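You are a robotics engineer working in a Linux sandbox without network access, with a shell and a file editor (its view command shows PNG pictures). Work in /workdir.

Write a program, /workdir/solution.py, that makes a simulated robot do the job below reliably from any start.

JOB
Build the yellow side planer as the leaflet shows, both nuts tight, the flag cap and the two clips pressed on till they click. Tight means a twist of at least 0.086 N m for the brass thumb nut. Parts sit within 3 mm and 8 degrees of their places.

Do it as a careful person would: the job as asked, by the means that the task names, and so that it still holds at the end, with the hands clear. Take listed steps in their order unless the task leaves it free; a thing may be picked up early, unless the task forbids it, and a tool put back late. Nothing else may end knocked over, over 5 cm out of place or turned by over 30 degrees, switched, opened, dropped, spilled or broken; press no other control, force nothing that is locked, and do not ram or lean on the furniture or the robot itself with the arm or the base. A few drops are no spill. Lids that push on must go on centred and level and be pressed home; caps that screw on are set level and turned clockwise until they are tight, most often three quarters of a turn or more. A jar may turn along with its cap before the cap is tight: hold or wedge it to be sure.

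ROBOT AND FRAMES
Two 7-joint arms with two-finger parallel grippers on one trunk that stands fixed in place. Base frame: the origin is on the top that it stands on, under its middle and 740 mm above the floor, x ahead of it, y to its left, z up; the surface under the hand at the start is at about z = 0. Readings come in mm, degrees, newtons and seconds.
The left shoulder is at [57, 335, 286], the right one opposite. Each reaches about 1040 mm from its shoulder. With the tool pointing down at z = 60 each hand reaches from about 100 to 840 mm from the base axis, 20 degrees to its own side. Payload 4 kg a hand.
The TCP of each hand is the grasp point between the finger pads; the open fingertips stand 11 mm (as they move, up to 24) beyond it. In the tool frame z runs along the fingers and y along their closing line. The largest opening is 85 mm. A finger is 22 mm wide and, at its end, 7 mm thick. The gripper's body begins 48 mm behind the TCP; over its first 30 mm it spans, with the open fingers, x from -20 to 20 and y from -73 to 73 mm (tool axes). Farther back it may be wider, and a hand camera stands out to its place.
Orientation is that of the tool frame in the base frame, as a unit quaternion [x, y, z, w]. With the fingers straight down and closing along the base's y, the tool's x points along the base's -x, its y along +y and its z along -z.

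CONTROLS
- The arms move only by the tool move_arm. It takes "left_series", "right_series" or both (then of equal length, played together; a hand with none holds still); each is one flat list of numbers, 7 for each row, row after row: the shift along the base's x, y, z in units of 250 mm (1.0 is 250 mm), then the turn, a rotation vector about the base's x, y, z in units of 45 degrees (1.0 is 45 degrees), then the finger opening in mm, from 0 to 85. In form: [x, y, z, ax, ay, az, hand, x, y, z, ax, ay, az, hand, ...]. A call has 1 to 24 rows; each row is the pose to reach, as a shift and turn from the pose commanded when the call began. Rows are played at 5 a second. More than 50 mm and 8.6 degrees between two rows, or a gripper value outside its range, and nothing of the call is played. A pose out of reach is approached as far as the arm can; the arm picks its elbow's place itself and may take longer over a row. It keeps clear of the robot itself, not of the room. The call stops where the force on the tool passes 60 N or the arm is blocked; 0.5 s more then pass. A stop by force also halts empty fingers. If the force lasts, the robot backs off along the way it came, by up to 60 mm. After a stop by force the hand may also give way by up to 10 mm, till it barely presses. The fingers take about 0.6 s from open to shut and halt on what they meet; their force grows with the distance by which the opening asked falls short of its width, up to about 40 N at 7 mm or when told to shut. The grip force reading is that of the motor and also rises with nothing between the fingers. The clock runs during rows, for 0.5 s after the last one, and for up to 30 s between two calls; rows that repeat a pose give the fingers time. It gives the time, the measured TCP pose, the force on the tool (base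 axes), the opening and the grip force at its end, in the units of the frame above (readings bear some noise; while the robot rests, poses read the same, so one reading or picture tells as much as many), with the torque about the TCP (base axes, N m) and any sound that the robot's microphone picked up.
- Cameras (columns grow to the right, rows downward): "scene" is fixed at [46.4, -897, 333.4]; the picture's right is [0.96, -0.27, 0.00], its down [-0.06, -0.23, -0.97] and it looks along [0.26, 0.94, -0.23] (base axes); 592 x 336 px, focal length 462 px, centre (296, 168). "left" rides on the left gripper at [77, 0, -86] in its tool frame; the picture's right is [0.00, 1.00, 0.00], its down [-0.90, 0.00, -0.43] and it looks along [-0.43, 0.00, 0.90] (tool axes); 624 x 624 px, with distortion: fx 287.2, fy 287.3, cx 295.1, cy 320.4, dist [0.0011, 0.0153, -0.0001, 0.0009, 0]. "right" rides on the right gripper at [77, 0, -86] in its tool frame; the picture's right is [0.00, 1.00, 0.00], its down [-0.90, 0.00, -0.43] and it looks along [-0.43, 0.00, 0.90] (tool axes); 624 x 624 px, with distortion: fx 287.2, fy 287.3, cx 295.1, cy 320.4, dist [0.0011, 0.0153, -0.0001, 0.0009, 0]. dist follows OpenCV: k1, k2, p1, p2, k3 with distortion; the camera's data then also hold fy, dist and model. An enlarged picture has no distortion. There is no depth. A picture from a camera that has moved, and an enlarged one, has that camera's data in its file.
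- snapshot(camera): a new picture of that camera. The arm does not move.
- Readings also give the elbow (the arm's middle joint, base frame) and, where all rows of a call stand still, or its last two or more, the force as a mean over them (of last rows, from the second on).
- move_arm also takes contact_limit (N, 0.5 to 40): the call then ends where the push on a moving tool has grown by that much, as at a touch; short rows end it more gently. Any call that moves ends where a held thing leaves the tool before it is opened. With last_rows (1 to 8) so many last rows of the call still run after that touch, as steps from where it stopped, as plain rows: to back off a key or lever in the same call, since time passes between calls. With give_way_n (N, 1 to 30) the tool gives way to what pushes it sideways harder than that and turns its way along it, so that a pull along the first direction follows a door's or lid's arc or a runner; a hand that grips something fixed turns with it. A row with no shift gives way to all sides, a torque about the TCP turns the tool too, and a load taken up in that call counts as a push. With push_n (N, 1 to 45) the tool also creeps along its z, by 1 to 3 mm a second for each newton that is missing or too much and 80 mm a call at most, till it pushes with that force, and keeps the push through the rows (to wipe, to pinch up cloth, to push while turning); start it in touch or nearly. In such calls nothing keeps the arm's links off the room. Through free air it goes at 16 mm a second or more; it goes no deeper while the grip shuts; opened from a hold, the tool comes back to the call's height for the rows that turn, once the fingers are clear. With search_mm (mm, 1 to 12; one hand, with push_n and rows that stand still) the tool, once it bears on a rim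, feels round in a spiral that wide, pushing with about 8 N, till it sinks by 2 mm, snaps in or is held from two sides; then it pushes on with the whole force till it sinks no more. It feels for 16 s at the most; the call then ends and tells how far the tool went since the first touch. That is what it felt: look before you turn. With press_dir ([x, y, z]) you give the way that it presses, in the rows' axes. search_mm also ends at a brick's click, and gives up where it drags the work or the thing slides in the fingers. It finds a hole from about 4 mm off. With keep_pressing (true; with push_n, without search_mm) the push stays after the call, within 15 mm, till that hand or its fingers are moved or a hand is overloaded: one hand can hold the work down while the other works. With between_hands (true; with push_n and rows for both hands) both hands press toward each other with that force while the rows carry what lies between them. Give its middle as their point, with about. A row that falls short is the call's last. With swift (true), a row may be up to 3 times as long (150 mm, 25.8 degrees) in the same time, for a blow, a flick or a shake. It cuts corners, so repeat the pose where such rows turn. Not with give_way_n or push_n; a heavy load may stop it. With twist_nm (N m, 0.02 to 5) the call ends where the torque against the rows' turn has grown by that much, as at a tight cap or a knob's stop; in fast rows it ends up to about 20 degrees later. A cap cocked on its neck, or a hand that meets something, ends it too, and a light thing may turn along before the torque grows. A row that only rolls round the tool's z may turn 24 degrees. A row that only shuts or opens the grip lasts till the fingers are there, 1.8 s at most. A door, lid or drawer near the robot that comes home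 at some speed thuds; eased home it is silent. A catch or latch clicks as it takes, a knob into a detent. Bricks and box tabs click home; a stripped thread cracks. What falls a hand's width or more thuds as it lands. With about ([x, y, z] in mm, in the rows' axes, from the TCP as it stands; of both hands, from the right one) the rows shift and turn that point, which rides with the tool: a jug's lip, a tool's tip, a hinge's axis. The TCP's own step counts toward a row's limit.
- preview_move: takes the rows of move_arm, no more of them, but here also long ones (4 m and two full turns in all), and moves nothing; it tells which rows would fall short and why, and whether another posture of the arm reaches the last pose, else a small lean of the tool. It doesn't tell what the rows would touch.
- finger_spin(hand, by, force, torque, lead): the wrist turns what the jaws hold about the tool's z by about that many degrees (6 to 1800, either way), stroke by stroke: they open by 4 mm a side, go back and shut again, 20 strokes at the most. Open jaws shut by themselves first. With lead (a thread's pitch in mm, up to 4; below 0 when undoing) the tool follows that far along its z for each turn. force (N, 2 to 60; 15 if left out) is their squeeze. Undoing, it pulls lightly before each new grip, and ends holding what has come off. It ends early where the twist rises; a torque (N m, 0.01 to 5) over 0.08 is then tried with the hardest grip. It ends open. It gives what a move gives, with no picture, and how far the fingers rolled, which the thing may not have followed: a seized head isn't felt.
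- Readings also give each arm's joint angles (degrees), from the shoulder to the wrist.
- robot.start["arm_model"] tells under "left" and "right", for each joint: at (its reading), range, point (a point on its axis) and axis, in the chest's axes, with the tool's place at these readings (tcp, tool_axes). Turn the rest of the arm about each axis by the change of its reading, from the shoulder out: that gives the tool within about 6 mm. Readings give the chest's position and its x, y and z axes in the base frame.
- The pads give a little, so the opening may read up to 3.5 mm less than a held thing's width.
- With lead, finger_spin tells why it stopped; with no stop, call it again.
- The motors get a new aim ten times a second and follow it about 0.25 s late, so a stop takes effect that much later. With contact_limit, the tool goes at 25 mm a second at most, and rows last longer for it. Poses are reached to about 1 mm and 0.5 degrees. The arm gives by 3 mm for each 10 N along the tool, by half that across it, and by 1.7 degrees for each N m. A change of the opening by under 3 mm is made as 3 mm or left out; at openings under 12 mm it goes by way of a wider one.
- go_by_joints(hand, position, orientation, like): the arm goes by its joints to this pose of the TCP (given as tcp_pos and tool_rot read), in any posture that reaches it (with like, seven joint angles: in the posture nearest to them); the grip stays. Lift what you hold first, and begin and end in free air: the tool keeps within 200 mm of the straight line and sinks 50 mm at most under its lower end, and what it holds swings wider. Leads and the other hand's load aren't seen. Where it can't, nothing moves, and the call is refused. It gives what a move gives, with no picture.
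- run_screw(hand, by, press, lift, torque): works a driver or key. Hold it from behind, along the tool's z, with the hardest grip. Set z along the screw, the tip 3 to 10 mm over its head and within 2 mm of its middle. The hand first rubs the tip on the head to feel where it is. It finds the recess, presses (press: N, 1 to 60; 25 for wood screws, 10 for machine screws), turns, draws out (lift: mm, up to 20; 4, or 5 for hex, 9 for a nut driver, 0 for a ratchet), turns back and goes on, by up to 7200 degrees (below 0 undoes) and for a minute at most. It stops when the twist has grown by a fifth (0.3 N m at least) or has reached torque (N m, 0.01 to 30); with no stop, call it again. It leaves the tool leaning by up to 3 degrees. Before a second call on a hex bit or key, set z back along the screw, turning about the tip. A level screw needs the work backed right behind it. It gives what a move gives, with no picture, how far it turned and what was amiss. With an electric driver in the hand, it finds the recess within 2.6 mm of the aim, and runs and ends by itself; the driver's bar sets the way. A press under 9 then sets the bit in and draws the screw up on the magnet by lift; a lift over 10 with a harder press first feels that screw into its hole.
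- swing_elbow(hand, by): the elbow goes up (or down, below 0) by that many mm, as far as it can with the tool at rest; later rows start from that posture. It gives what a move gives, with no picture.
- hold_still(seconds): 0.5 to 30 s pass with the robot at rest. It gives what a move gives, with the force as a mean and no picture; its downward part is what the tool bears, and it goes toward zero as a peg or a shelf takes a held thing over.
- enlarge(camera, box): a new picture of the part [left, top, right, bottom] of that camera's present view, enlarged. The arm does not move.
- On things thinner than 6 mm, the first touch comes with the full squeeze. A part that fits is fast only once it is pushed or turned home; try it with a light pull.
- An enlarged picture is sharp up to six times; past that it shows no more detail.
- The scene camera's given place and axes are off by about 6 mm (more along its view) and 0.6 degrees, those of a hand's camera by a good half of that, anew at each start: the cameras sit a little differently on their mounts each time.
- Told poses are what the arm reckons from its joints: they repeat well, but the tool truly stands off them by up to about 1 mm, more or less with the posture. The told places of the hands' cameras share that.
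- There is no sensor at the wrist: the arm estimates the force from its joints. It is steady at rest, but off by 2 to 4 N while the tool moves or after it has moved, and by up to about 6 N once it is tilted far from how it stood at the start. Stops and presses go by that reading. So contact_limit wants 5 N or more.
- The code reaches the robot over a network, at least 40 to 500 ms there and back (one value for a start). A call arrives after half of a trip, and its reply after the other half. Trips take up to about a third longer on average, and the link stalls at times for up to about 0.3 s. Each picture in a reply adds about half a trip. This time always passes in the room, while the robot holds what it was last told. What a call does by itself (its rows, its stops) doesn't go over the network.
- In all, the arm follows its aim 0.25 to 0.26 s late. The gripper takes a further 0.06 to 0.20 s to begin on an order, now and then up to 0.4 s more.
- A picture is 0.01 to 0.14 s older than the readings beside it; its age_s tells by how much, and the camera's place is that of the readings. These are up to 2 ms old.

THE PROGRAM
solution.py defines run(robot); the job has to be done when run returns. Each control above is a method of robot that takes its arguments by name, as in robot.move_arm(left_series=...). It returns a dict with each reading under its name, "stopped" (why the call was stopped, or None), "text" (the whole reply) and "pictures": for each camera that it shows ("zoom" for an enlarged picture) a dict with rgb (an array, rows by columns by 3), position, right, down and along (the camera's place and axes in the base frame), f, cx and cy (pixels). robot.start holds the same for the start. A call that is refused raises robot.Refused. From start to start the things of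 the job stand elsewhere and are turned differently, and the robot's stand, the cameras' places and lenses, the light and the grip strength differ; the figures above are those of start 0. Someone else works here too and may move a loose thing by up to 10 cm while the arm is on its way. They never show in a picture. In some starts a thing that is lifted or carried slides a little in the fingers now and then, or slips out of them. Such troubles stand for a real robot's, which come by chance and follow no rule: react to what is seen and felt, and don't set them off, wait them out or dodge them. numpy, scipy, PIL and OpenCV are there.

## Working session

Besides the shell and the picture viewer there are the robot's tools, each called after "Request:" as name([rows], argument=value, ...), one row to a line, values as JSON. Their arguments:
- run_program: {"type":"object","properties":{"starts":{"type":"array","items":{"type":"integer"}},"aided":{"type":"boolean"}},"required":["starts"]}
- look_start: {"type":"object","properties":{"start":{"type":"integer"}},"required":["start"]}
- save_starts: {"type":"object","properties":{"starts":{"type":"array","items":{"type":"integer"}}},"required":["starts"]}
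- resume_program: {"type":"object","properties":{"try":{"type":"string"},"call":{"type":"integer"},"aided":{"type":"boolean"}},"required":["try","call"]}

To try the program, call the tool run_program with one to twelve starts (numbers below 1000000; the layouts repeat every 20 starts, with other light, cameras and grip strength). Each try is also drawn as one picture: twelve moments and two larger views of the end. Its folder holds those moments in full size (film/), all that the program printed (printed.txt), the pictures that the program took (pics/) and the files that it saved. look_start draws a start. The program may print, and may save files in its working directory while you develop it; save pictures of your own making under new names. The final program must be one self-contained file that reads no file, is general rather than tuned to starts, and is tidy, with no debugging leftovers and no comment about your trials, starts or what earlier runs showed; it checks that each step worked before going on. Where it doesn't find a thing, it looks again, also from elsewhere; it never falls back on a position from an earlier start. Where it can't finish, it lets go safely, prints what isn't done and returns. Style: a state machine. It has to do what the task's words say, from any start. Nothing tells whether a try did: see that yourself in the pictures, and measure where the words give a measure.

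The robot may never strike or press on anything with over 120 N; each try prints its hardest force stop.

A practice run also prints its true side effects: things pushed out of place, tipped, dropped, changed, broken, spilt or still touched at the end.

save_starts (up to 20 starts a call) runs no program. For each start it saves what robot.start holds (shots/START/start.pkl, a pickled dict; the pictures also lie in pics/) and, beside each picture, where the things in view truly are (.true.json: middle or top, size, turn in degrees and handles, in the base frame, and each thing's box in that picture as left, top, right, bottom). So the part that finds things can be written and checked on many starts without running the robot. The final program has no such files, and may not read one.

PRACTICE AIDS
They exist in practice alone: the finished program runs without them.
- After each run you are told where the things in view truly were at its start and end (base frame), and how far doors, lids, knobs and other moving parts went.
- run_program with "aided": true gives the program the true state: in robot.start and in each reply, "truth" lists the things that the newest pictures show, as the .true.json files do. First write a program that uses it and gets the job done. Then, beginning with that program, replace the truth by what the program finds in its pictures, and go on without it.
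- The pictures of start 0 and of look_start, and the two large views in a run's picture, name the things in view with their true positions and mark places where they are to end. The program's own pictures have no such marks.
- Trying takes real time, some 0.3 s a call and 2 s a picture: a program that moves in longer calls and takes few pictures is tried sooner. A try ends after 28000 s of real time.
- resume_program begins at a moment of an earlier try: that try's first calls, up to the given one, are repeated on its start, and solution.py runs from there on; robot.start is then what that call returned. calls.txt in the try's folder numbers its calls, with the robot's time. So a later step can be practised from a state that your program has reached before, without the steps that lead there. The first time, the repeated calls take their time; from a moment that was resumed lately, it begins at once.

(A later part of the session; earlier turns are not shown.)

```bash
cd /workdir && cat src/e_kinds.py src/f_world.py
```

```text
# ---------------------------------------------------------------- how each kind of part lies, is held and goes on

UPRIGHT, ON_SIDE, UPSIDE_DOWN = np.eye(4), turn(EY, 90), turn(EY, 180)
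ROUND = 24
ALL_ROUND, ACROSS_X, ACROSS_Y = range(0, 360, 360 // ROUND), (90, 270), (0, 180)
TILTS = [base + tilt for base in (0, 90, 180, 270) for tilt in (-30, -20, -10, 0, 10, 20, 30, 37, 45, 53)]
ASIDES = (0, -5, 5)


@dataclass(eq=False)
class Pinch:
    """A place at which to hold a part. With no yaw and no tilt the tool points down its z and closes along its y."""
    place: np.ndarray
    yaws: tuple
    width: float
    insets: tuple           # how far behind the fingertips the place may lie, the best first
    tilts: tuple = tuple(TILTS)
    asides: tuple = (0,)    # how far off the pads' middle line it may lie
    cost: float = 0.0


@dataclass(eq=False)
class Grip:
    tool: np.ndarray        # the tool's pose in the part's frame, once the part is held
    taking: np.ndarray      # and while the fingers shut: they turn the part by the difference
    width: float
    cost: float = 0.0


@dataclass(eq=False)
class Kind:
    name: str
    shape: Shape
    colour: str
    pinches: list
    rests: list                     # the turns in which it lies on a top, the usual one first
    symmetry: int = 1               # in how many turns about its z it looks the same
    engages: float = 10.0           # how far above its seat it meets what guides it
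    drops: float = 0.0              # from how far above its seat it may be let go
    overshoot: float = 2.5          # how far past its seat it is aimed, to be sure of a touch
    squeeze: float = 85.0           # by how much the opening asked falls short of its width
    steepest: float = 62.0          # how far the tool may lean as it is set in place
    painted: Shape = None           # the part of it that has its colour
    balance: np.ndarray = None      # its centre of weight

    def __post_init__(self):
        self.painted = self.painted or self.shape
        self.balance = self.shape.skin().mean(axis=0) if self.balance is None else self.balance

    @property
    def soft(self):
        return self.squeeze < 10

    def grips(self, T, cramped=False):
        """The grips from above for the part at that pose; for a cramped place also skew ones, and at the pads' edges."""
        skews = [(0, 0, 0), (18, 0, 0), (-18, 0, 0), (0, 0, 20), (0, 0, -20)] if cramped else [(0, 0, 0)]
        for pinch in self.pinches:
            for yaw, tilt, skew in itertools.product(pinch.yaws, pinch.tilts, skews):
                if skew[2] and pinch.yaws is ALL_ROUND and abs(T[2, 2]) > 0.9:
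                    continue
                square = pinch.place @ turn(EZ, yaw) @ turn(EY, 180 + tilt)
                skewed = square @ pose(rotation(skew))
                up = T[2, :3] @ skewed[:3, :3]
                if up[0] < -0.45 or abs(up[1]) > 0.45 or up[2] > -0.57:
                    continue
                for inset, aside in itertools.product(pinch.insets, ASIDES + (-8, 8) if cramped else pinch.asides):
                    back = shift(aside, 0, inset - fingertip(pinch.width - 2))
                    cost = pinch.cost + (abs(inset - pinch.insets[0]) + abs(aside)) / 8 + any(skew)
                    yield Grip(square @ back, skewed @ back, pinch.width, cost)


def foam_kind(name, length):
    places, tilts = (0, -10, 10) if length < 60 else (0,), TILTS[1:8]
    pinches = [Pinch(shift(0, y, 14), ACROSS_X, 49, (3, 6, 9), tilts, cost=abs(y) / 25) for y in places]
    if length < 60:
        pinches += [Pinch(shift(x, 0, 14), ACROSS_Y, 49, (3, 6, 9), tilts, cost=abs(x) / 25) for x in places]
    else:
        pinches += [Pinch(shift(0, y, 14), ACROSS_X, 49, (6, 9), tilts, cost=2.5) for y in (-25, 25)]
    return Kind(name, foam_shape(length), "white", pinches, [UPRIGHT], 4 if length < 60 else 2, drops=6, overshoot=0, squeeze=6,
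                painted=Shape([box((-24, 24), (0.5 - length / 2, length / 2 - 0.5), (17, 18))]))


def bracket_kind(name, post, height):
    place = shift(0, post, min(height - 8, 30))
    return Kind(name, bracket_shape(post, height), "black",
                [Pinch(place, ACROSS_X, 12, (7, 4)), Pinch(place, ACROSS_Y, 12, (7, 4), cost=1.0)],
                [UPRIGHT, ON_SIDE, turn(EY, -90), turn(EX, -90)], engages=16, drops=2, steepest=35)


def endwise(length, insets):
    return Pinch(shift(z=length / 2) @ turn(EX, 90), ACROSS_Y, length, insets, cost=2.0)


def clip_kind(colour):
    pinches = [Pinch(shift(z=16), ACROSS_Y, 15, (4, 2, 7)), Pinch(shift(z=26), ACROSS_X, 14, (4, 2, 7), cost=0.7),
               Pinch(shift(z=21), ACROSS_Y, 14.6, (4, 2), cost=1.0), Pinch(shift(z=7), ACROSS_Y, 16, (4, 2), cost=1.5),
               Pinch(shift(z=28), ACROSS_X, 14, (12,), (0,)), endwise(42, (4, 2))]
    return Kind(f"{colour} clip", clip_shape(), colour, pinches, [ON_SIDE, UPRIGHT, turn(EX, 90)], 2, engages=9.5)


SLUG = Kind("slug", slug_shape(), "grey",
            [Pinch(shift(z=14), ALL_ROUND, 15, (3, 6), asides=ASIDES), Pinch(shift(z=9), ALL_ROUND, 15, (5, 3), cost=0.5),
             endwise(18, (4, 2))], [UPRIGHT, ON_SIDE], ROUND, drops=6)
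LONG_FOAM, SHORT_FOAM = foam_kind("long foam float", 114), foam_kind("short foam float", 49)
COVER = Kind("cover", cover_shape(), "yellow", [Pinch(shift(-30, -8, 21), ACROSS_X, 10, (6,), (0, 15))], [UPRIGHT],
             engages=29, steepest=20)
TOW_ARM, TAIL_BRACKET = bracket_kind("tow arm", 38, 49.5), bracket_kind("tail bracket", 36, 21.2)
NUT = Kind("thumb nut", nut_shape(), "brass", [Pinch(shift(z=7), ALL_ROUND, 17.5, (4.5, 2.5), asides=ASIDES), endwise(12.5, (5, 3))],
           [UPRIGHT, UPSIDE_DOWN, ON_SIDE], ROUND, steepest=3)
FLAG = Kind("flag", flag_shape(), "orange", [Pinch(shift(z=5), ACROSS_Y, 16, (3.5, 2), range(-15, 31, 15))], [UPRIGHT],
            engages=18, drops=3, steepest=20, painted=Shape(flag_shape().solids[2:]), balance=np.array([20, -1, 3]))
CAP = Kind("flag cap", cap_shape(), "black", [Pinch(shift(z=5.5), ALL_ROUND, 13.5, (4, 2), asides=ASIDES), endwise(12, (4, 2))],
           [UPRIGHT, UPSIDE_DOWN, ON_SIDE], ROUND, steepest=20)
RED_CLIP, BLUE_CLIP = clip_kind("red"), clip_kind("blue")
HULL = Kind("hull", hull_shape(), "yellow", [], [UPRIGHT])
PARTS = [COVER, LONG_FOAM, SHORT_FOAM, FLAG, RED_CLIP, BLUE_CLIP, NUT, TOW_ARM, TAIL_BRACKET, SLUG, CAP]

DECK = 26.6                         # the cover's top, in the hull's frame
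POCKET_FLOOR = HALF_THICKNESS - POCKET_DEPTH


@dataclass(eq=False)
class Step:
    kind: Kind
    seat: np.ndarray        # in the hull's frame
    way: str = "set"        # "set", "screw" or "press"

    @property
    def leeway(self):
        """A part that gets this close above its seat has found it."""
        return {"set": 2.8, "screw": 7.6, "press": 5.0}[self.way]


STEPS = [Step(SLUG, shift(x, y, POCKET_FLOOR + 1)) for x, y in SLUG_HOLES] + [
    Step(LONG_FOAM, shift(13, np.mean(POCKETS[0]), POCKET_FLOOR)),
    Step(SHORT_FOAM, shift(13, np.mean(POCKETS[1]), POCKET_FLOOR)),
    Step(COVER, shift(z=DECK - HALF_THICKNESS)),
    Step(TOW_ARM, shift(*STUDS[0], DECK)),
    Step(TAIL_BRACKET, shift(*STUDS[1], DECK)),
    Step(NUT, shift(*STUDS[0], DECK + 6), "screw"),
    Step(NUT, shift(*STUDS[1], DECK + 6), "screw"),
    Step(FLAG, shift(*PIVOT, DECK)),
    Step(CAP, shift(*PIVOT, DECK + 9.3), "press"),
    Step(RED_CLIP, shift(STUDS[0][0], STUDS[0][1] + 38, DECK + 49.5), "press"),
    Step(BLUE_CLIP, shift(STUDS[1][0], STUDS[1][1] + 36, DECK + 21.2), "press")]


# ---------------------------------------------------------------- what stands where

class Pillar(Solid):
    """A solid with all that lies under it: a hand that is clear of it can come straight down."""

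    def __init__(self, corners, rounding=0.0):
        corners = np.asarray(corners, float)
        super().__init__(np.vstack([corners, corners * (1, 1, 0) - 60 * EZ]), rounding)
        self.low, self.high = self.corners.min(axis=0) - rounding, self.corners.max(axis=0) + rounding


class Thing:
    def __init__(self, kind, T):
        self.kind = kind
        self.pose = T
        self.pillars = [Pillar(apply(T, solid.corners), solid.rounding) for solid in kind.shape.solids]

    @property
    def middle(self):
        return apply(self.pose, self.kind.shape.middle)

    @property
    def skin(self):
        return apply(self.pose, self.kind.shape.skin())


ROOMY = 4.0     # more spare room than this is not worth having


def spare_room(pillars, points, needs):
    """By how much the tightest of the points has more room than it needs."""
    reach = np.max(needs) + ROOMY
    low, high = points.min(axis=0) - reach, points.max(axis=0) + reach
    spare = min(ROOMY, float((points[:, 2] - needs).min()))
    for pillar in pillars:
        if (pillar.low < high).all() and (pillar.high > low).all():
            near = np.flatnonzero(points[:, 2] < pillar.high[2] + reach)
            near = near[((points[near] > pillar.low - reach) & (points[near] < pillar.high + reach)).all(axis=1)]
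            if len(near):
                spare = min(spare, float((pillar.gap(points[near]) - needs[near]).min()))
    return spare


def hand_room(pillars, tool, opening):
    points, needs = hand_probes(round(opening))
    return spare_room(pillars, apply(tool, points), needs)


BOARD = Shape([box((-120, 180), (-380, 380), (-BOARD_TOP, 0))])         # in the hull's frame, as are the next two
BLOCKS = Shape([box((-58, -46), (-20, 20), (-1, 9)), box((46, 58), (-20, 20), (-1, 9)), box((-20, 20), (-139, -127), (-1, 9)),
                box((-4, 4), (110, 118), (-1, 9)), box((55, 75), (-216, -186), (-1, 8)), box((59, 73), (-309, -301), (-1, 8))])
LEAFLET = Shape([Solid([(x, y, z - BOARD_TOP) for x, z in ((192, 0), (390, 272), (420, 272)) for y in (-270, 260)])])


class World:
    """The board, the hull in its jig, the parts that are on it, and the loose ones."""

    def __init__(self):
        self.board = self.hull = None
        self.bench = []
        self.clutter = []           # pillars for what is no part of the job
        self.loose = []
        self.seats = {}             # for each step that is done, its part's pose in the hull's frame
        self.built = {}

    def set_board(self, hull):
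        """Lays out the board, the jig and the leaflet around the hull's first pose."""
        self.board = hull
        self.bench = [Pillar(apply(hull, solid.corners)) for solid in BOARD.solids + BLOCKS.solids + LEAFLET.solids]
        self.set_hull(hull)

    def set_hull(self, T):
        self.hull = Thing(HULL, T)
        self.built = {step: Thing(step.kind, T @ seat) for step, seat in self.seats.items()}

    def build_in(self, step, T):
        self.seats[step] = inv(self.hull.pose) @ T
        self.built[step] = Thing(step.kind, T)

    def take_out(self, step):
        del self.seats[step], self.built[step]

    @property
    def todo(self):
        return [step for step in STEPS if step not in self.seats]

    def seat(self, step, near=None):
        """Where the step's part is to end; of the turns in which it looks the same, the one nearest to a pose."""
        seats = [self.hull.pose @ step.seat @ turn(EZ, 360 * k / step.kind.symmetry) for k in range(step.kind.symmetry)]
        return seats[0] if near is None else max(seats, key=lambda T: T[:3, 0] @ near[:3, 0])

    def is_on(self, step, thing):
        """Whether a loose thing has found the step's seat, fastened or not."""
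        gap = step_between(self.seat(step, thing.pose), thing.pose)
        return bool(thing.kind is step.kind and np.hypot(*gap[:2]) < 3 and -3 < gap[2] < step.leeway
                    and np.linalg.norm(gap[3:]) < 9)

    @contextlib.contextmanager
    def supposing(self, thing, moved):
        """The world as it would be with a loose thing moved."""
        loose = self.loose
        self.loose = [moved if t is thing else t for t in loose]
        try:
            yield
        finally:
            self.loose = loose

    def things(self, without=None):
        return [thing for thing in [self.hull, *self.built.values(), *self.loose] if thing not in (without, None)]

    def screens(self, without=None):
        """The things as they hide others, lowered a little so that they leave what stands on them in view."""
        return [(thing.kind.shape, raised(thing.pose, -1.2)) for thing in self.things(without)]

    def pillars(self, without=None):
        return self.bench + self.clutter + [p for thing in self.things(without) for p in thing.pillars]


class Relief:
    """The heights of all that a part can lie on, in cells of a millimetre, with some play at each edge."""

    CORNER = np.array([0, -700])
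    SIZE = np.array([750, 1400])

    def __init__(self, world=None, without=None):
        heights = np.full(self.SIZE[::-1], 0 if world else BOARD_TOP, np.float32)
        tops = []
        if world:
            bearers = world.bench[:-1] + [p for t in world.things(without) for p in t.pillars]
            tops = [(p.high[2], p.high[2], p.corners) for p in bearers]
            hollows = [flat(rectangle((-12, 38), ends), 0) for ends in POCKETS] + [ring(x, y, 0, 9) for x, y in SLUG_HOLES]
            rim, floor = world.hull.pillars[0].high[2] + 0.1, world.hull.pose[2, 3] + POCKET_FLOOR
            tops += [(rim, floor, apply(world.hull.pose, hollow)) for hollow in hollows]
        for _, height, corners in sorted(tops, key=lambda top: top[0]):
            outline = cv2.convexHull(np.round((corners[:, :2] - self.CORNER) * 8).astype(np.int32))
            cv2.fillConvexPoly(heights, outline, float(height), shift=3)
        play = cv2.getStructuringElement(cv2.MORPH_ELLIPSE, (5, 5))
        self.low, self.high = cv2.erode(heights, play), cv2.dilate(heights, play)

    def under(self, points, level):
        """The heights under the points; close to an edge, whichever is nearest to the level."""
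        cells = np.clip(np.round(points[..., :2] - self.CORNER).astype(int), 0, self.SIZE - 1)
        return np.clip(level, self.low[cells[..., 1], cells[..., 0]], self.high[cells[..., 1], cells[..., 0]])

    def levels(self, point, radius):
        """The heights that take up some room around a point."""
        around = np.vstack([ring(*point, radius * share) for share in (0.1, 0.4, 0.7, 1.0)])
        heights, counts = np.unique(np.round(self.under(around, 0.0)), return_counts=True)
        return heights[np.argsort(-counts)[:3]]

    def settle(self, kind, T, level):
        """The pose in which a part comes to rest if it sinks and tips, its weight staying over the same spot."""
        centre = apply(T, kind.balance)
        skin = apply(T, kind.shape.skin(max(2.5, kind.shape.size / 40))) - centre
        rot = np.eye(3)
        for step in (8, 8, 8, 8, 4, 4, 2, 1, 0.5):
            tries = np.array([rot] + [rotation(axis) @ rot for axis in ring(0, 0, 0, step, 8)])
            points = skin @ tries.transpose(0, 2, 1)
            heights = (self.under(points + centre, level) - points[..., 2]).max(axis=1)
            best = np.argmin(heights + 0.012 * step * (np.arange(9) > 0))
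            rot = tries[best]
        return pose(rot, np.r_[centre[:2], heights[best]]) @ shift(*-centre) @ T
```

```bash
cd /workdir && cat src/g_plan.py
```

```text
# ---------------------------------------------------------------- planning a pick and its place

LOOK_HEIGHT = 110.0         # how far the arm has to be free to rise over a grip
TRAVEL_HEIGHT = 215.0       # of an empty hand
LIFT = 25.0                 # how far a part is lifted before it is looked at
HOVER = 15.0                # how far above its first touch a part arrives
STROKE = 30.0               # how far the hand rolls to either side as it turns a nut
WALLS = (730.0, 570.0)      # x and y that the arms stay short of
BONE = 48.0                 # the arms' radius
MAST = np.r_[[(0, 0, 25, 58), (35, 0, 100, 45), (-35, 0, 100, 50)], np.linspace((-5, 0, 120, 32), (-190, 0, 760, 32), 17)]
COLUMN = np.array([(0, 0, z, 49) for z in range(0, 201, 25)] + [(0, 0, 245, 60), (0, 0, 285, 66)], float)


@dataclass(eq=False)
class Goal:
    """Where a part is to be set."""
    pose: np.ndarray
    step: Step = None           # None for a stopover
    cost: float = 0.0

    @property
    def engages(self):
        return self.step.kind.engages if self.step else 0.0

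    @property
    def stroke(self):
        return STROKE if self.step and self.step.way == "screw" else 0.0

    def suits(self, grip):
        """Whether a part in that grip can be set here, for all that the tool's lean tells."""
        place = self.pose @ grip.tool
        centred = not self.stroke or np.hypot(*grip.tool[:2, 3]) < 2
        return centred and lean(place) <= (self.step.kind.steepest if self.step else 55) and abs(place[2, 1]) < 0.05


@dataclass(eq=False)
class Plan:
    arm: Arm
    thing: Thing
    grip: Grip
    goal: Goal
    opening: float              # of the fingers as they come down
    joints: np.ndarray          # at the grip
    cost: float


def lean(tool):
    return float(np.degrees(np.arccos(np.clip(-tool[2, 2], -1, 1))))


def parked(arm):
    """Joint angles that keep an arm high and out of the other one's way."""
    return arm.chain.signs * (20 if arm.chain.shoulder[1] > 0 else -50, -8, 0, 75, 0, 100, 0)


class Planner:
    def __init__(self, world, arms):
        self.world = world
        self.arms = arms
        columns = [COLUMN + np.r_[arm.chain.shoulder[:2], 0, 0] for arm in arms]
        self.balls = {}             # for each arm, the rest of the robot
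        for arm, other in (arms, arms[::-1]):
            bones = other.chain.bones(parked(other))
            hand = apply(other.chain.forward(parked(other))[0], [(0, 0, -110), (0, 0, -30)])
            self.balls[arm] = np.vstack([MAST, *columns, np.c_[bones, np.full(len(bones), BONE)], np.c_[hand, (105, 80)]])

    def leeway(self, arm, joints):
        """By how much the arm and its hand keep farther from the robot and the walls than they have to."""
        bones, balls = arm.chain.bones(joints), self.balls[arm]
        hand = apply(arm.chain.forward(joints)[0], hand_probes(40)[0][::12])
        with_upper_arm = np.r_[balls, np.c_[bones[:5], np.full(5, BONE)]]
        return min((cdist(bones[3:], balls[:, :3]) - balls[:, 3]).min() - BONE - 10,
                   (cdist(hand, with_upper_arm[:, :3]) - with_upper_arm[:, 3]).min() - 10,
                   (WALLS - bones[:, :2]).min() - BONE, (WALLS - hand[:, :2]).min())

    def fits(self, arm, joints, pillars):
        """Whether the arm keeps clear of the robot and the room."""
        bones = arm.chain.bones(joints)[3:]
        return self.leeway(arm, joints) > 0 and spare_room(pillars, bones, np.full(len(bones), BONE + 10)) >= 0

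    def postures(self, arm, tool, pillars):
        """The joints, the easiest first, with which the arm reaches a pose and fits there."""
        for _, rough in arm.chain.postures(tool):
            joints = arm.chain.follow(rough, tool, 4)
            if arm.chain.strain(joints) < np.inf and self.fits(arm, joints, pillars):
                yield joints

    def glide(self, arm, joints, poses, pillars):
        """The joints after rows through the poses, or None if the arm would not get through."""
        for k, goal in enumerate(poses):
            before, joints = joints, arm.chain.follow(joints, goal)
            if np.abs(joints - before).max() > 22 or arm.chain.strain(joints) == np.inf:
                return None
            if (len(poses) - 1 - k) % 2 == 0 and not self.fits(arm, joints, pillars):
                return None
        return joints

    def above(self, arm, joints, tool):
        """The pose and joints to which the arm can rise straight up, to the height at which it travels."""
        pillars = self.world.pillars()
        for higher in line(tool, raised(tool, TRAVEL_HEIGHT - tool[2, 3]), 20, 5) if tool[2, 3] < TRAVEL_HEIGHT - 5 else ():
            next_joints = self.glide(arm, joints, [higher], pillars)
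            if next_joints is None:
                break
            tool, joints = higher, next_joints
        return tool, joints

    def passable(self, arm, joints, end):
        """Whether an arm with an empty hand can go straight from some joint angles to others."""
        pillars = self.world.pillars()
        return all(self.fits(arm, between, pillars) and hand_room(pillars, raised(arm.chain.forward(between)[0], -15), 60) >= 0
                   for between in np.linspace(joints, end, int(np.abs(end - joints).max() / 6) + 3)[1:-1])

    def route(self, arm, joints, start, goal, pillars, load):
        """A low way up from the start, across, and down to the goal: its poses and the last joints, or None."""
        points = np.vstack([hand_probes(30)[0][::5], load])
        needs = np.full(len(points), 12.0)
        for height in max(start[2, 3], goal[2, 3]) + np.arange(0, 180, 20):
            first, last = (raised(T, height - T[2, 3]) for T in (start, goal))
            if min(spare_room(pillars, apply(T, points), needs) for T in (first, last)) < 0:
                continue
            up = line(start, first, 25, 5)
            lifted = self.glide(arm, joints, up, pillars)
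            if lifted is None:
                return None
            ends = sorted(arm.chain.postures(last), key=lambda entry: entry[0] + np.linalg.norm(entry[1] - lifted) / 60)
            ways = [self.sweep(arm.chain, lifted, end, first, last) for _, end in ends[:2]] + [line(first, last, 25, 5)]
            too_low = False
            for across in ways:
                if any(spare_room(pillars, apply(T, points), needs) < 0 for T in across):
                    too_low = True
                    continue
                rest = across + line(last, goal, 25, 5)
                arrived = self.glide(arm, lifted, rest, pillars)
                if arrived is not None:
                    return up + rest, arrived
            if not too_low:
                return None
        return None

    @staticmethod
    def sweep(chain, joints, end, first, last):
        """Level poses from first to last, near the way that the joints would take the tool."""
        count = int(np.abs(end - joints).max() / 3) + 1
        poses = [chain.forward(joints + (end - joints) * k / count)[0] for k in range(count + 1)]
        slips = step_between(poses[0], first), step_between(poses[-1], last)
        kept = [first]
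        for k, T in enumerate(poses[1:], 1):
            T = nudged(T, slips[0] * (1 - k / count) + slips[1] * k / count)
            T[2, 3] = last[2, 3]
            if k == count or np.linalg.norm(step_between(kept[-1], T) / (25, 25, 25, 5, 5, 5)) > 0.55:
                kept += line(kept[-1], T, 30, 6)
        return kept[1:]

    def pick_cost(self, thing, grip):
        """What speaks against taking the thing so, and the opening to come down with."""
        tool = thing.pose @ grip.taking
        others = self.world.pillars(without=thing)
        shut = hand_room(others, tool, grip.width)
        best = (np.inf, 0.0)
        for gap in (6.0, 4.0, 9.0, 2.5, 12.0) if shut >= 0 else ():
            opening = grip.width + 2 * gap
            spare = min(shut + 2, hand_room(others, tool, opening) + 1, hand_room(thing.pillars, tool, opening) + 1.5)
            if spare >= 2:
                best = min(best, (max(0.0, 4.5 - spare) * 0.3 + abs(gap - 6) * 0.05, opening))
            if best[0] < 0.2:
                break
        return best

    def place_cost(self, thing, grip, goal):
        """What speaks against setting the thing down so, and how far above the goal it has to be let go."""
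        others = self.world.pillars(without=thing)
        for early in np.arange(0, (thing.kind.drops if goal.step else 5) + 0.5):
            tool = raised(goal.pose @ grip.tool, early)
            spare = min(hand_room(others, tool @ turn(EZ, roll), grip.width + gap)
                        for gap in (0, 8) for roll in np.arange(-goal.stroke, goal.stroke + 1, 15))
            if spare >= 0:
                return 0.2 * early + 0.1 * max(0.0, 2 - spare), early
        return np.inf, 0.0

    def carriage(self, arm, joints, start, thing, grip, goal):
        """The poses that carry a held thing from the start to over its goal, or None if it could not be set there."""
        place, pillars = goal.pose @ grip.tool, self.world.pillars(without=thing)
        hover = raised(place, goal.engages + HOVER)
        way = self.route(arm, joints, start, hover, pillars, apply(inv(grip.tool), thing.kind.shape.skin(6.0)))
        end = way and self.glide(arm, way[1], line(hover, place, 25, 5), pillars)
        return way[0] if end is not None and abs(end[6]) + goal.stroke < 170 else None

    def seats(self, step):
        return [Goal(self.world.seat(step) @ turn(EZ, 360 * k / step.kind.symmetry), step) for k in range(step.kind.symmetry)]

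    def free_spots(self, thing, count=3):
        """Places on the board with much room around them, for the thing to be set down and taken anew."""
        pillars = [p for p in self.world.pillars(without=thing) if p.high[2] > BOARD_TOP + 2]
        grid = apply(self.world.board, [(x, y, 3) for x in range(-75, 136, 15) for y in range(-315, 316, 15)])
        room = np.min([p.gap(grid) for p in pillars], axis=0)
        size = thing.kind.shape.size / 2
        bases = cdist(grid[:, :2], [arm.chain.shoulder[:2] for arm in self.arms]).min(axis=1)
        worth = np.minimum(room - size, 55) - np.abs(bases - 400) / 6
        spots = []
        for k in np.argsort(-worth):
            if len(spots) < count and room[k] > size + 8 and all(np.linalg.norm(grid[k] - s) > 80 for s in spots):
                spots.append(grid[k])
        return spots

    def stopovers(self, thing, rests):
        """Goals at which the thing lies on a free spot in one of those rests."""
        shape, goals = thing.kind.shape, []
        for (rank, spot), (order, rest), yaw in itertools.product(enumerate(self.free_spots(thing)), enumerate(rests), range(0, 360, 30)):
            T = shift(*spot) @ turn(EZ, yaw) @ rest @ shift(*-shape.middle)
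            goals.append(Goal(raised(T, BOARD_TOP - shape.lowest(T)), cost=0.3 * rank + 0.5 * order))
        return goals

    def goals_for(self, plan, grip):
        """The goals to try for a thing that is held so: the planned one, like ones, then any stopover."""
        thing, planned = plan.thing, plan.goal
        like = self.seats(planned.step) if planned.step else []
        like.sort(key=lambda goal: -goal.pose[:3, 0] @ planned.pose[:3, 0])
        aside = self.stopovers(thing, thing.kind.rests) + [Goal(thing.pose)]
        aside.sort(key=lambda goal: goal.cost + np.linalg.norm(step_between(planned.pose, goal.pose)[3:]) / 30)
        for goal in [planned] + like[1:] + aside:
            if lean(goal.pose @ grip.tool) < 68 and self.place_cost(thing, grip, goal)[0] < np.inf:
                yield goal

    def choose(self, things, step, barred):
        """The plan for one of some like things. One that has fallen on the hull goes first."""
        hull = self.world.hull.pillars[0]
        fallen = [thing for thing in things if hull.gap(thing.middle[None] * (1, 1, 0))[0] < 0]
        for group in (fallen, things):
            direct = [Search(self, thing, self.seats(step), barred).run() for thing in group] if len(group) > 1 else []
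            plan = min(filter(None, direct), key=lambda plan: plan.cost, default=None)
            plan = plan or next(filter(None, (self.plan(thing, step, barred) for thing in group)), None)
            if plan:
                return plan
        return None

    def plan(self, thing, step, barred):
        """How to take the thing to its seat or else, in that order of choice, to where it can be taken on from, or be turned further."""
        seats, rests = self.seats(step), thing.kind.rests

        @functools.cache
        def leads_on(goal):
            moved = Thing(thing.kind, goal.pose)
            with self.world.supposing(thing, moved):
                return Search(self, moved, seats, dearest=6.0).run() is not None

        direct = Search(self, thing, seats, barred).run()
        if direct and direct.cost < 4:
            return direct
        onward = self.stopovers(thing, [rest for rest in rests if thing.kind.symmetry != ROUND or rest is UPRIGHT])
        further = self.stopovers(thing, [rest for rest in rests if rest[2, 2] > thing.pose[2, 2] - 0.5])
        searches = [Search(self, thing, onward, barred, accepts=leads_on), Search(self, thing, onward, barred, True, leads_on),
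                    Search(self, thing, [goal for goal in further if goal.pose[2, 2] > thing.pose[2, 2] + 0.5], barred),
                    Search(self, thing, further, barred, True)]
        return direct or next(filter(None, map(Search.run, searches)), None)


class Search:
    """Finds the cheapest way to take a thing and set it at one of some goals. The dear checks come last.

    `barred` lists arms with tool poses at which a pick has failed.
    """

    def __init__(self, planner, thing, goals, barred=(), cramped=False, accepts=lambda goal: True, dearest=14.0):
        self.planner, self.thing, self.goals, self.barred = planner, thing, goals, barred
        self.cramped, self.accepts, self.dearest = cramped, accepts, dearest
        self.pillars = planner.world.pillars(without=thing)
        self.queue, self.order = [], itertools.count()
        self.known, self.failures = {}, collections.Counter()

    def push(self, cost, stage, *arguments):
        if cost < self.dearest:
            heapq.heappush(self.queue, (cost, next(self.order), stage, arguments))

    def recall(self, what, tool, find):
        key = what, np.round(tool[:3] * (50, 50, 50, 2)).astype(int).tobytes()
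            self.known[key] = find()

    def strain(self, arm, tool):
        return self.recall(arm, tool, lambda: min([entry[0] for entry in arm.chain.postures(tool)], default=np.inf))

    def run(self):
        for grip in self.thing.kind.grips(self.thing.pose, self.cramped) if self.goals else ():
            pick = self.thing.pose @ grip.taking
            if any(goal.suits(grip) for goal in self.goals[::1 if len(self.goals) < 30 else 12]):
                for arm in self.planner.arms:
                    self.push(grip.cost + (lean(pick) / 35) ** 2 + 4 * abs(pick[2, 1]), self.reach_pick, arm, grip, pick)
        while self.queue and self.failures.total() < 200:
            cost, _, stage, arguments = heapq.heappop(self.queue)
            plan = stage(cost, *arguments)
            if plan:
                return plan
        return None

    def reach_pick(self, cost, arm, grip, pick):
        if not any(arm is other and np.linalg.norm(step_between(pick, T)) < 12 for other, T in self.barred):
            far = max(0.0, np.linalg.norm(pick[:2, 3] - arm.chain.shoulder[:2]) - 480) / 200
            self.push(cost + self.strain(arm, pick) + far, self.clear_pick, arm, grip, pick)

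    def clear_pick(self, cost, arm, grip, pick):
        extra, opening = self.recall("pick", pick, lambda: self.planner.pick_cost(self.thing, grip))
        self.push(cost + extra, self.stand_at_pick, arm, grip, pick, opening)

    def stand_at_pick(self, cost, arm, grip, pick, opening):
        up = line(pick, raised(pick, LOOK_HEIGHT), 25, 5)
        ways = ((joints, self.planner.glide(arm, joints, up, self.pillars)) for joints in self.planner.postures(arm, pick, self.pillars))
        for rank, (joints, risen) in enumerate(itertools.islice((way for way in ways if way[1] is not None), 2)):
            tight = max(0.0, 20 - min(self.planner.leeway(arm, joints), self.planner.leeway(arm, risen))) / 8
            for goal in self.goals:
                if goal.suits(grip):
                    turned = np.linalg.norm(step_between(self.thing.pose, goal.pose)[3:])
                    extra = 0.5 * rank + tight + goal.cost + (lean(goal.pose @ grip.tool) / 50) ** 2 + turned / 400
                    self.push(cost + extra, self.clear_place, Plan(arm, self.thing, grip, goal, opening, joints, cost))

    def clear_place(self, cost, plan):
        place = plan.goal.pose @ plan.grip.tool
        if self.strain(plan.arm, place) < np.inf:
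            extra = self.recall("place", place, lambda: self.planner.place_cost(self.thing, plan.grip, plan.goal)[0])
            self.push(cost + self.strain(plan.arm, place) + extra, self.confirm, plan)

    def confirm(self, cost, plan):
        arm, grip, goal = plan.arm, plan.grip, plan.goal
        marks = (arm, grip), (arm, goal, round(yaw_of(goal.pose @ grip.tool @ UPSIDE_DOWN) / 30))
        if max(self.failures[mark] for mark in marks) >= 3 or not self.accepts(goal):
            return None
        pick = self.thing.pose @ grip.taking
        joints = arm.chain.follow(plan.joints, raised(pick, LIFT), 3)
        if self.planner.carriage(arm, joints, raised(pick, LIFT), self.thing, grip, goal) is None:
            self.failures.update(marks)
            return None
        plan.cost = cost
        return plan
```

```bash
cd /workdir && cat src/h_see.py src/i_eyes.py
```

```text
# ---------------------------------------------------------------- recognising parts

def covered(view, screens, grown):
    image = np.zeros(view.size[::-1], bool)
    for shape, T in screens:
        image |= view.mask(shape, T, grown)
    return image


def blanks(view, colour):
    """The view's screens, less the hull and the cover where a part of that colour would show as it lies on them."""
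    return [(shape, T) for shape, T in view.screens if colour == HULL.colour or shape not in (HULL.shape, COVER.shape)]


def look_alikes(kind):
    return [other for other in PARTS if HUES[other.colour] == HUES[kind.colour]]


@dataclass(eq=False)
class Sighting:
    thing: Thing
    support: float      # by the edges
    fill: float         # the share of its silhouette that has its hue
    seen: float         # the share of its upper half that nothing hides
    worth: float        # against rivals for the same patch

    @property
    def sure(self):
        return self.support > 0.5 and self.fill > 0.3 and self.seen > 0.6 and self.worth > 1.25

    @property
    def firm(self):
        return self.sure and self.support > 0.6 and self.worth > 1.65


class Patch:
    """What a view shows in one hue, within reach (mm) of a point."""

    SPILL = 0.25        # what a silhouette loses for a pixel of another hue

    def __init__(self, view, kinds, near, reach):
        self.view, self.kinds, self.near, self.reach = view, kinds, near, reach
        self.size = max(kind.painted.size for kind in kinds)
        self.coarse = view.shrunk(view.pixel_size(near) / min(self.size / 45, min(k.painted.size for k in kinds) / 18))
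        self.gain = self.coarse.likeness(kinds[0].colour) - self.SPILL
        self.gain[covered(self.coarse, blanks(view, kinds[0].colour), 0.5)] = 0.0

    def laid(self, kind, T, level):
        """The pose with that turn in which the part lies on the level and shows at the patch's point."""
        T = raised(T, level - kind.shape.lowest(T))
        middle = apply(T, kind.painted.middle)
        return shift(*self.view.at_height(self.view.project(self.near)[0], middle[2]) - middle) @ T

    def align(self, kind, T):
        """How much of the hue the part's silhouette takes in at best, and its pose, shifted level to there."""
        view, middle = self.coarse, apply(T, kind.painted.middle)
        mask = view.mask(kind.painted, T).astype(np.uint8)
        left, top, width, height = cv2.boundingRect(mask)
        if not width:
            return -np.inf, T
        gains = cv2.matchTemplate(self.gain, np.float32(mask[top:top + height, left:left + width]), cv2.TM_CCORR)
        pixels = np.indices(gains.shape)[::-1].transpose(1, 2, 0) - (left, top) + view.project(middle)[0]
        gains[np.linalg.norm(pixels - view.project(self.near)[0], axis=2) * view.pixel_size(self.near) > self.reach] = -np.inf
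        best = np.unravel_index(gains.argmax(), gains.shape)
        return float(gains[best]), shift(*view.at_height(pixels[best], middle[2]) - middle) @ T

    def ways_to_lie(self, kind, rest, relief):
        """The few poses, with their gains, in which the part in that rest fits the patch best."""
        levels = relief.levels(self.near, self.reach + self.size / 2)
        step = min(15, 750 / kind.shape.size)
        yaws = np.arange(0, 360 / kind.symmetry if abs(rest[2, 2]) > 0.5 else 360, step)
        found = []
        for _, T in unlike([self.align(kind, self.laid(kind, turn(EZ, yaw) @ rest, levels[0])) for yaw in yaws]):
            for level in levels:
                way = self.align(kind, self.laid(kind, T, level))
                for by in np.array([1.0, 0.6, 0.3]) * step:
                    rested = relief.settle(kind, way[1], level)
                    way = max((self.align(kind, nudged(rested, np.r_[0, 0, 0, EZ * by * k])) for k in (0, -1, 1)), key=lambda way: way[0])
                found.append(way)
        return unlike(found)

    def judge(self, kind, T, scale, oddness=0.0):
        """The sighting of a part that is fitted to the view's edges from that pose."""
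        askew = min(angle_between(T[2, :3], rest[2, :3]) for rest in kind.rests) > 4
        play = 1 + kind.shape.size / 25
        sigma = (2 * play, 2 * play) + ((1.5, 4, 4) if askew else (0.4, 0.5, 0.5)) + (8,)
        fit = fit_shape(kind.shape, T, self.view, sigma, play, self.view.likeness(kind.colour) if kind.painted is kind.shape else None)
        thing = Thing(kind, fit.pose)
        mask = self.coarse.mask(kind.painted, fit.pose) & (self.gain != 0)
        gain, area = self.gain[mask].sum(), max(1, mask.sum())
        shade = self.coarse.colours[kind.colour][mask].sum() / max(1.0, gain + self.SPILL * area)
        worth = fit.support + gain / scale + 0.4 * shade - oddness
        paint = apply(fit.pose, kind.painted.skin())
        seen = self.view.sees(paint[paint[:, 2] >= paint[:, 2].mean()]).mean()
        return Sighting(thing, fit.support, gain / area + self.SPILL, seen, worth)

    def recognise(self, relief, guesses=()):
        """The best sighting of a part that lies on the relief, or hangs at the pose of one of the guesses."""
        ways = [(gain, kind, T, 0.03 * rank) for kind in self.kinds for rank, rest in enumerate(kind.rests)
                for gain, T in self.ways_to_lie(kind, rest, relief)]
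        most, kind, T, _ = max(ways, key=lambda way: way[0])
        scale = (1 - self.SPILL) * max(1, self.coarse.mask(kind.painted, T).sum())
        sightings = [self.judge(guess.kind, guess.pose, scale, -0.06) for guess in guesses]
        for gain, kind, T, oddness in ways:
            if gain >= most - 0.3 * scale:
                sighting = self.judge(kind, T, scale, oddness)
                rested = Thing(kind, relief.settle(kind, sighting.thing.pose, kind.shape.lowest(sighting.thing.pose)))
                sighting.worth -= 0.015 * min(20.0, np.linalg.norm(rested.skin - sighting.thing.skin, axis=1).mean())
                sightings.append(sighting)
        return max(sightings, key=lambda sighting: sighting.worth)


def unlike(ways, count=4):
    """The best of some (gain, pose) pairs, leaving out those that are much like a better one."""
    kept = []
    for gain, T in sorted(ways, key=lambda way: -way[0]):
        steps = [step_between(T, other) for _, other in kept]
        if len(kept) < count and all(abs(step[2]) > 4 or np.linalg.norm(step[3:]) > 35 for step in steps):
            kept.append((gain, T))
    return kept


# ---------------------------------------------------------------- getting about, and looking for things

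class Crew:
    """Moves empty hands about: one arm works while the other stays out of its way."""

    def __init__(self, planner):
        self.planner = planner

    def rise(self, arm):
        top = self.planner.above(arm, arm.joints, arm.aim)[0]
        if top is not arm.aim:
            arm.move(top, step=40)

    def park(self, arm):
        joints = parked(arm)
        if np.abs(arm.joints - joints).max() > 10:
            self.rise(arm)
            arm.go_by_joints(arm.chain.forward(joints)[0], joints)

    def travel(self, arm, tool, joints):
        """Takes the hand, by way of a point high above it, to a pose with those joints."""
        for other in self.planner.arms:
            if other is not arm:
                self.park(other)
        top, joints = self.planner.above(arm, joints, tool)
        self.rise(arm)
        if not self.planner.passable(arm, arm.joints, joints):
            self.park(arm)
        arm.go_by_joints(top, joints)

    def hover(self, arm, tool):
        """Takes the open hand to a pose in free air. Tells whether the arm reaches it."""
        joints = next(self.planner.postures(arm, tool, self.planner.world.pillars()), None)
        if joints is not None:
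            self.travel(arm, tool, joints)
            if np.linalg.norm(step_between(arm.aim, tool)) > 1 or arm.opening < 85:
                arm.opening = 85.0
                arm.move(tool, tool)
        return joints is not None


def looking_down(x, y, z, yaw=0.0):
    return shift(x, y, z) @ turn(EZ, yaw) @ UPSIDE_DOWN


LOOKOUTS = [(0, looking_down(285, 150, 394)), (1, looking_down(285, -280, 394)),
            (0, looking_down(400, 330, 394)), (1, looking_down(400, -450, 394)),
            (0, looking_down(370, 0, 250)), (1, looking_down(370, -150, 250)),
            (0, looking_down(330, 60, 350, -90)), (1, looking_down(330, -190, 350, 90)),
            (0, looking_down(330, 330, 300, 90)), (1, looking_down(330, -420, 300, -90))]
WORK_AREA = Shape([box((30, 680), (-650, 540), (0, 1))])
PART_HEIGHT = 22.0


def blobs(view, likeness, least, most):
    """The outlines, at a part's usual height, of the patches with an area (square mm) in that range; the largest first."""
    found = []
    for contour in cv2.findContours(np.uint8(likeness > 0.5), cv2.RETR_EXTERNAL, cv2.CHAIN_APPROX_NONE)[0]:
        outline = view.at_height(contour[:, 0], PART_HEIGHT)
        area = (cv2.contourArea(contour) + len(contour) / 2) * view.pixel_size(outline.mean(axis=0)) ** 2
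        if least < area < most:
            found.append((area, outline))
    return [outline for _, outline in sorted(found, key=lambda blob: -blob[0])]


def shows(view, free, thing):
    """Whether a wide view shows the thing's hue all over its place."""
    mask = view.mask(thing.kind.painted, thing.pose)
    return mask.any() and free[mask].all() and view.likeness(thing.kind.colour)[mask].mean() > 0.6


class Eyes:
    """Finds the hull and the parts with the hands' cameras, and keeps the world up to date."""

    def __init__(self, crew):
        self.crew = crew
        self.arms, self.world = crew.planner.arms, crew.planner.world
        self.doubts = []            # things that a close look did not bear out
        trunk = [(arm.chain.shoulder[:2], 54, 330) for arm in self.arms] + [((0, 0), 85, 200)]
        self.trunk = Shape([lathe([(radius, 0), (radius, top)], *at, 12) for at, radius, top in trunk])

    def look(self, arm, points=None, border=6.0, without=None):
        view = arm.look(points, border)
        view.screens += self.world.screens(without)
        return view

    def lookouts(self):
        """Takes the arms in turn to the lookouts; yields the arm that stands at one."""
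        for side, tool in LOOKOUTS:
            if self.crew.hover(self.arms[side], tool):
                yield self.arms[side]

    def identify(self, arm, outline, kinds, relief, guesses=()):
        """The best sighting for a blob, from an enlarged picture of it."""
        near = (outline.min(axis=0) + outline.max(axis=0)) / 2
        reach = np.linalg.norm(outline - near, axis=1).max() / 2 + 6
        size = max(kind.shape.size for kind in kinds)
        view = self.look(arm, outline, 12 + max(0.0, size - 2 * reach) * (0.6 if kinds[0] is not FLAG else 1.1))
        guesses = [guess for guess in guesses if guess.kind in kinds and np.linalg.norm(guess.middle - near) < size + 20]
        return Patch(view, kinds, near, reach).recognise(relief, guesses)

    def find_hull(self):
        for arm in self.lookouts():
            view = arm.look()
            for outline in blobs(view, view.likeness(HULL.colour), 12000, 40000):
                sighting = self.identify(arm, outline, [HULL], Relief())
                if sighting.support > 0.7 and sighting.seen > 0.9:
                    return sighting.thing.pose
        raise Setback("the hull is not to be seen")

    def calibrate(self, arm):
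        """Finds where the arm's camera sits, by its own fingers and the level hull. Returns the hull's pose as this arm tells it."""
        hull = self.world.hull.pose
        tool = looking_down(*hull[:2, 3], 150)
        if not self.crew.hover(arm, tool):
            raise Setback(f"the {arm.name} arm does not reach over the hull")
        hand = hand_shape(round(arm.width, 1))
        seen = arm.look(np.vstack([self.world.hull.skin] + [apply(tool, solid.corners) for solid in hand.solids[:2]]), 10)
        mount = arm.mount
        for reach in (6.0, 1.5, 1.0):
            fingers = fit_shape(hand, np.eye(4), View(seen.picture, mount), (8, 8, 8, 0.01, 0.01, 0.5), reach)
            mount = inv(fingers.pose) @ mount
            view = View(seen.picture, seen.tool @ mount, seen.screens)
            fit = fit_shape(HULL.shape, hull, view, (8, 8, 8, 1, 1, 1), reach)
            hull = fit.pose
            if reach > 1:
                mount = pose(seen.tool[:3, :3].T @ swing(hull[:3, 2], EZ) @ view.camera[:3, :3], mount[:3, 3])
        if min(fingers.support, fit.support) < 0.5:
            raise Setback(f"the {arm.name} camera shows its fingers or the hull too poorly")
        arm.mount = mount
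        return levelled(hull)

    def survey(self):
        """Looks for all the parts that are still needed, from one lookout after another until none is missing.

        Faint sightings count only where no lookout gives a better one.
        """
        world = self.world
        remembered = [thing for thing in world.loose if not self.doubted(thing)]
        world.loose, faint = [], []
        for count, arm in enumerate(self.lookouts()):
            view = arm.look()
            view.screens += [(self.trunk, np.eye(4)), (LEAFLET, world.board)]
            free = view.mask(WORK_AREA, np.eye(4)) & ~covered(view, view.screens, 6)
            if count < 2:
                arm.wood = view.wood = np.median(view.tones[free & view.mask(BOARD, world.board)], axis=0)
                self.find_clutter(view, keep=count > 0)
                free[:, np.abs(np.arange(view.size[0]) - view.centre[0]) > 0.7 * view.f] = False
                world.loose += [thing for thing in remembered if self.is_wanted(thing) and shows(view, free, thing)]
            for kinds in dict.fromkeys(tuple(look_alikes(kind)) for kind in PARTS):
                faint += self.sweep(arm, view, free, kinds, thorough=count >= 2)
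            if count and not self.unfound():
                break
        for sighting in sorted(faint, key=lambda sighting: 0.4 * self.doubted(sighting.thing) - sighting.worth):
            if self.is_wanted(sighting.thing):
                world.loose.append(sighting.thing)

    def doubted(self, thing):
        return sum(other.kind is thing.kind and np.linalg.norm(other.middle - thing.middle) < 10 for other in self.doubts)

    def unfound(self):
        """How many parts of each kind are still needed and not known to lie anywhere."""
        world = self.world
        return collections.Counter(step.kind for step in world.todo) - collections.Counter(thing.kind for thing in world.loose)

    def is_wanted(self, thing):
        """Whether the thing is of a missing kind, and lies on the table where no known one does."""
        overlaps = [(other.kind.shape.gap(apply(inv(other.pose), thing.skin)) < 1).mean() for other in self.world.loose]
        return thing.kind in self.unfound() and max(overlaps, default=0) < 0.3 and WORK_AREA.gap(thing.middle[None] * (1, 1, 0))[0] < 1

    def find_clutter(self, view, keep):
        """Takes what is large and teal for a heap of cloth."""
        teal = cv2.GaussianBlur(view.colours["teal"], (0, 0), 2) * ~covered(view, view.screens, 0)
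        heaps = [view.at_height(view.project(outline)[0], 10) for outline in blobs(view, teal, 4000, 150000)]
        self.world.clutter = (self.world.clutter if keep else []) + [
            Pillar(np.vstack([heap[::8] + 25 * EZ, (heap[::8] + heap.mean(axis=0)) / 2 + 120 * EZ])) for heap in heaps]

    def sweep(self, arm, view, free, kinds, thorough):
        """Adds to the world what lies in the blobs of one hue that nothing known explains. Returns the faint sightings."""
        world, colour, faint, passed = self.world, kinds[0].colour, [], []
        sizes = [kind.painted.size for kind in kinds]
        guesses = [Thing(step.kind, raised(world.seat(step), by)) for step in world.todo
                   if step.kind is world.todo[0].kind for by in (0, step.kind.engages / 2)]
        see_through = colour != "yellow" and (thorough or colour != "brass")        # shade on yellow looks like brass
        while len(passed) < 6 and any(kind in self.unfound() for kind in kinds):
            known = [(t.kind.shape, t.pose) for t in world.things() if not (see_through and t.kind.colour == "yellow")]
            likeness = view.likeness(colour) * (free & ~covered(view, known, 2.5))
            fresh = [outline for outline in blobs(view, likeness, 0.1 * min(sizes) ** 2, 2.5 * max(sizes) ** 2)
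                     if all(np.linalg.norm(outline.mean(axis=0) - point) > 6 for point in passed)]
            if not fresh:
                break
            sighting = self.identify(arm, fresh[0], kinds, Relief(world), guesses)
            if sighting.firm and not self.doubted(sighting.thing) and self.is_wanted(sighting.thing):
                world.loose.append(sighting.thing)
            else:
                passed.append(fresh[0].mean(axis=0))
                faint += [sighting] * sighting.sure
        return faint

    def confirm(self, arm, thing):
        """The loose thing as a close look shows it, or None."""
        view = self.look(arm, thing.skin, 18, without=thing)
        patch = Patch(view, [thing.kind], apply(thing.pose, thing.kind.painted.middle), 10)
        sighting = patch.recognise(Relief(self.world, without=thing), [thing])
        return sighting.thing if sighting.sure or min(sighting.support, sighting.seen) > 0.8 else None

    def in_hand(self, arm, kind, held):
        """The fit of a held part in the tool's frame. It may have slid down the pads, or swung between them."""
        shape = kind.shape.squashed(held[1, :3], arm.width) if kind.soft else kind.shape
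        view = self.look(arm, apply(arm.tool @ held, shape.skin()), 9)
        hanging = view.tool @ pose(swing(EZ, view.tool[2, :3] * (-1, 0, -1)))
        view, start = view.within(hanging), inv(hanging) @ view.tool @ held
        fit = fit_shape(shape, start, view, (0.6, 0.4, 0.6, 0.7, 1.5, 0.7), 1.5)
        if fit.support < 0.8 or np.linalg.norm(step_between(start, fit.pose) / (1, 1, 1, 3, 3, 3)) > 1.2:
            pinch, by = apply(view.tool, (0, 0, fingertip(arm.width) - 5)), min(12.0, 500 / shape.size)
            starts = [shift(*pinch + (0, 0, down)) @ turn(EY, by * k) @ shift(*-pinch) @ start
                      for down in (0, 5) for k in (0, -1, 1, -2, 2, -3, 3)]
            fits = [fit] + [fit_shape(shape, T, view, (1.5, 0.5, 5, 1.5, 10, 1.5), 3.5) for T in starts]
            moved = [np.linalg.norm(apply(f.pose, shape.skin()) - apply(start, shape.skin()), axis=1).mean() for f in fits]
            fit = fits[np.argmax([f.support - 0.025 * min(by, 4.0) for f, by in zip(fits, moved)])]
        return Fit(inv(view.tool) @ fit.pose, fit.support, fit.count)

    def base(self, arm, screens=()):
        """The hull's pose as this arm tells it from where it stands, by the cover once that is on."""
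        world = self.world
        thing = next((thing for thing in world.built.values() if thing.kind is COVER), world.hull)
        view = arm.look(thing.skin)
        view.screens += [(t.kind.shape, t.pose) for t in world.things(thing) if t is not world.hull] + list(screens)
        fit = max((fit_shape(thing.kind.shape, thing.pose, view, (2, 2, 1.5, 0.3, 0.3, 0.7), reach) for reach in (2.5, 5)),
                  key=lambda fit: round(fit.support, 1))
        if fit.support < 0.6 or fit.count < 50:
            raise Setback("the hull is not seen where it was")
        T = fit.pose @ inv(thing.pose) @ world.hull.pose
        world.set_hull(levelled(raised(T, BOARD_TOP - T[2, 3])))
        return T

    def at_seat(self, arm, kind, seat, without=None):
        """Whether a part is seen on its seat."""
        view = self.look(arm, apply(seat, kind.shape.skin()), 12, without)
        fit = fit_shape(kind.shape, seat, view, (0.7, 0.7, 3, 2, 2, 2), 2.5)
        gap = step_between(seat, fit.pose)
        return fit.support > 0.65 and np.abs(gap[:3]).max() < 3.5 and np.linalg.norm(gap[3:]) < 9
```

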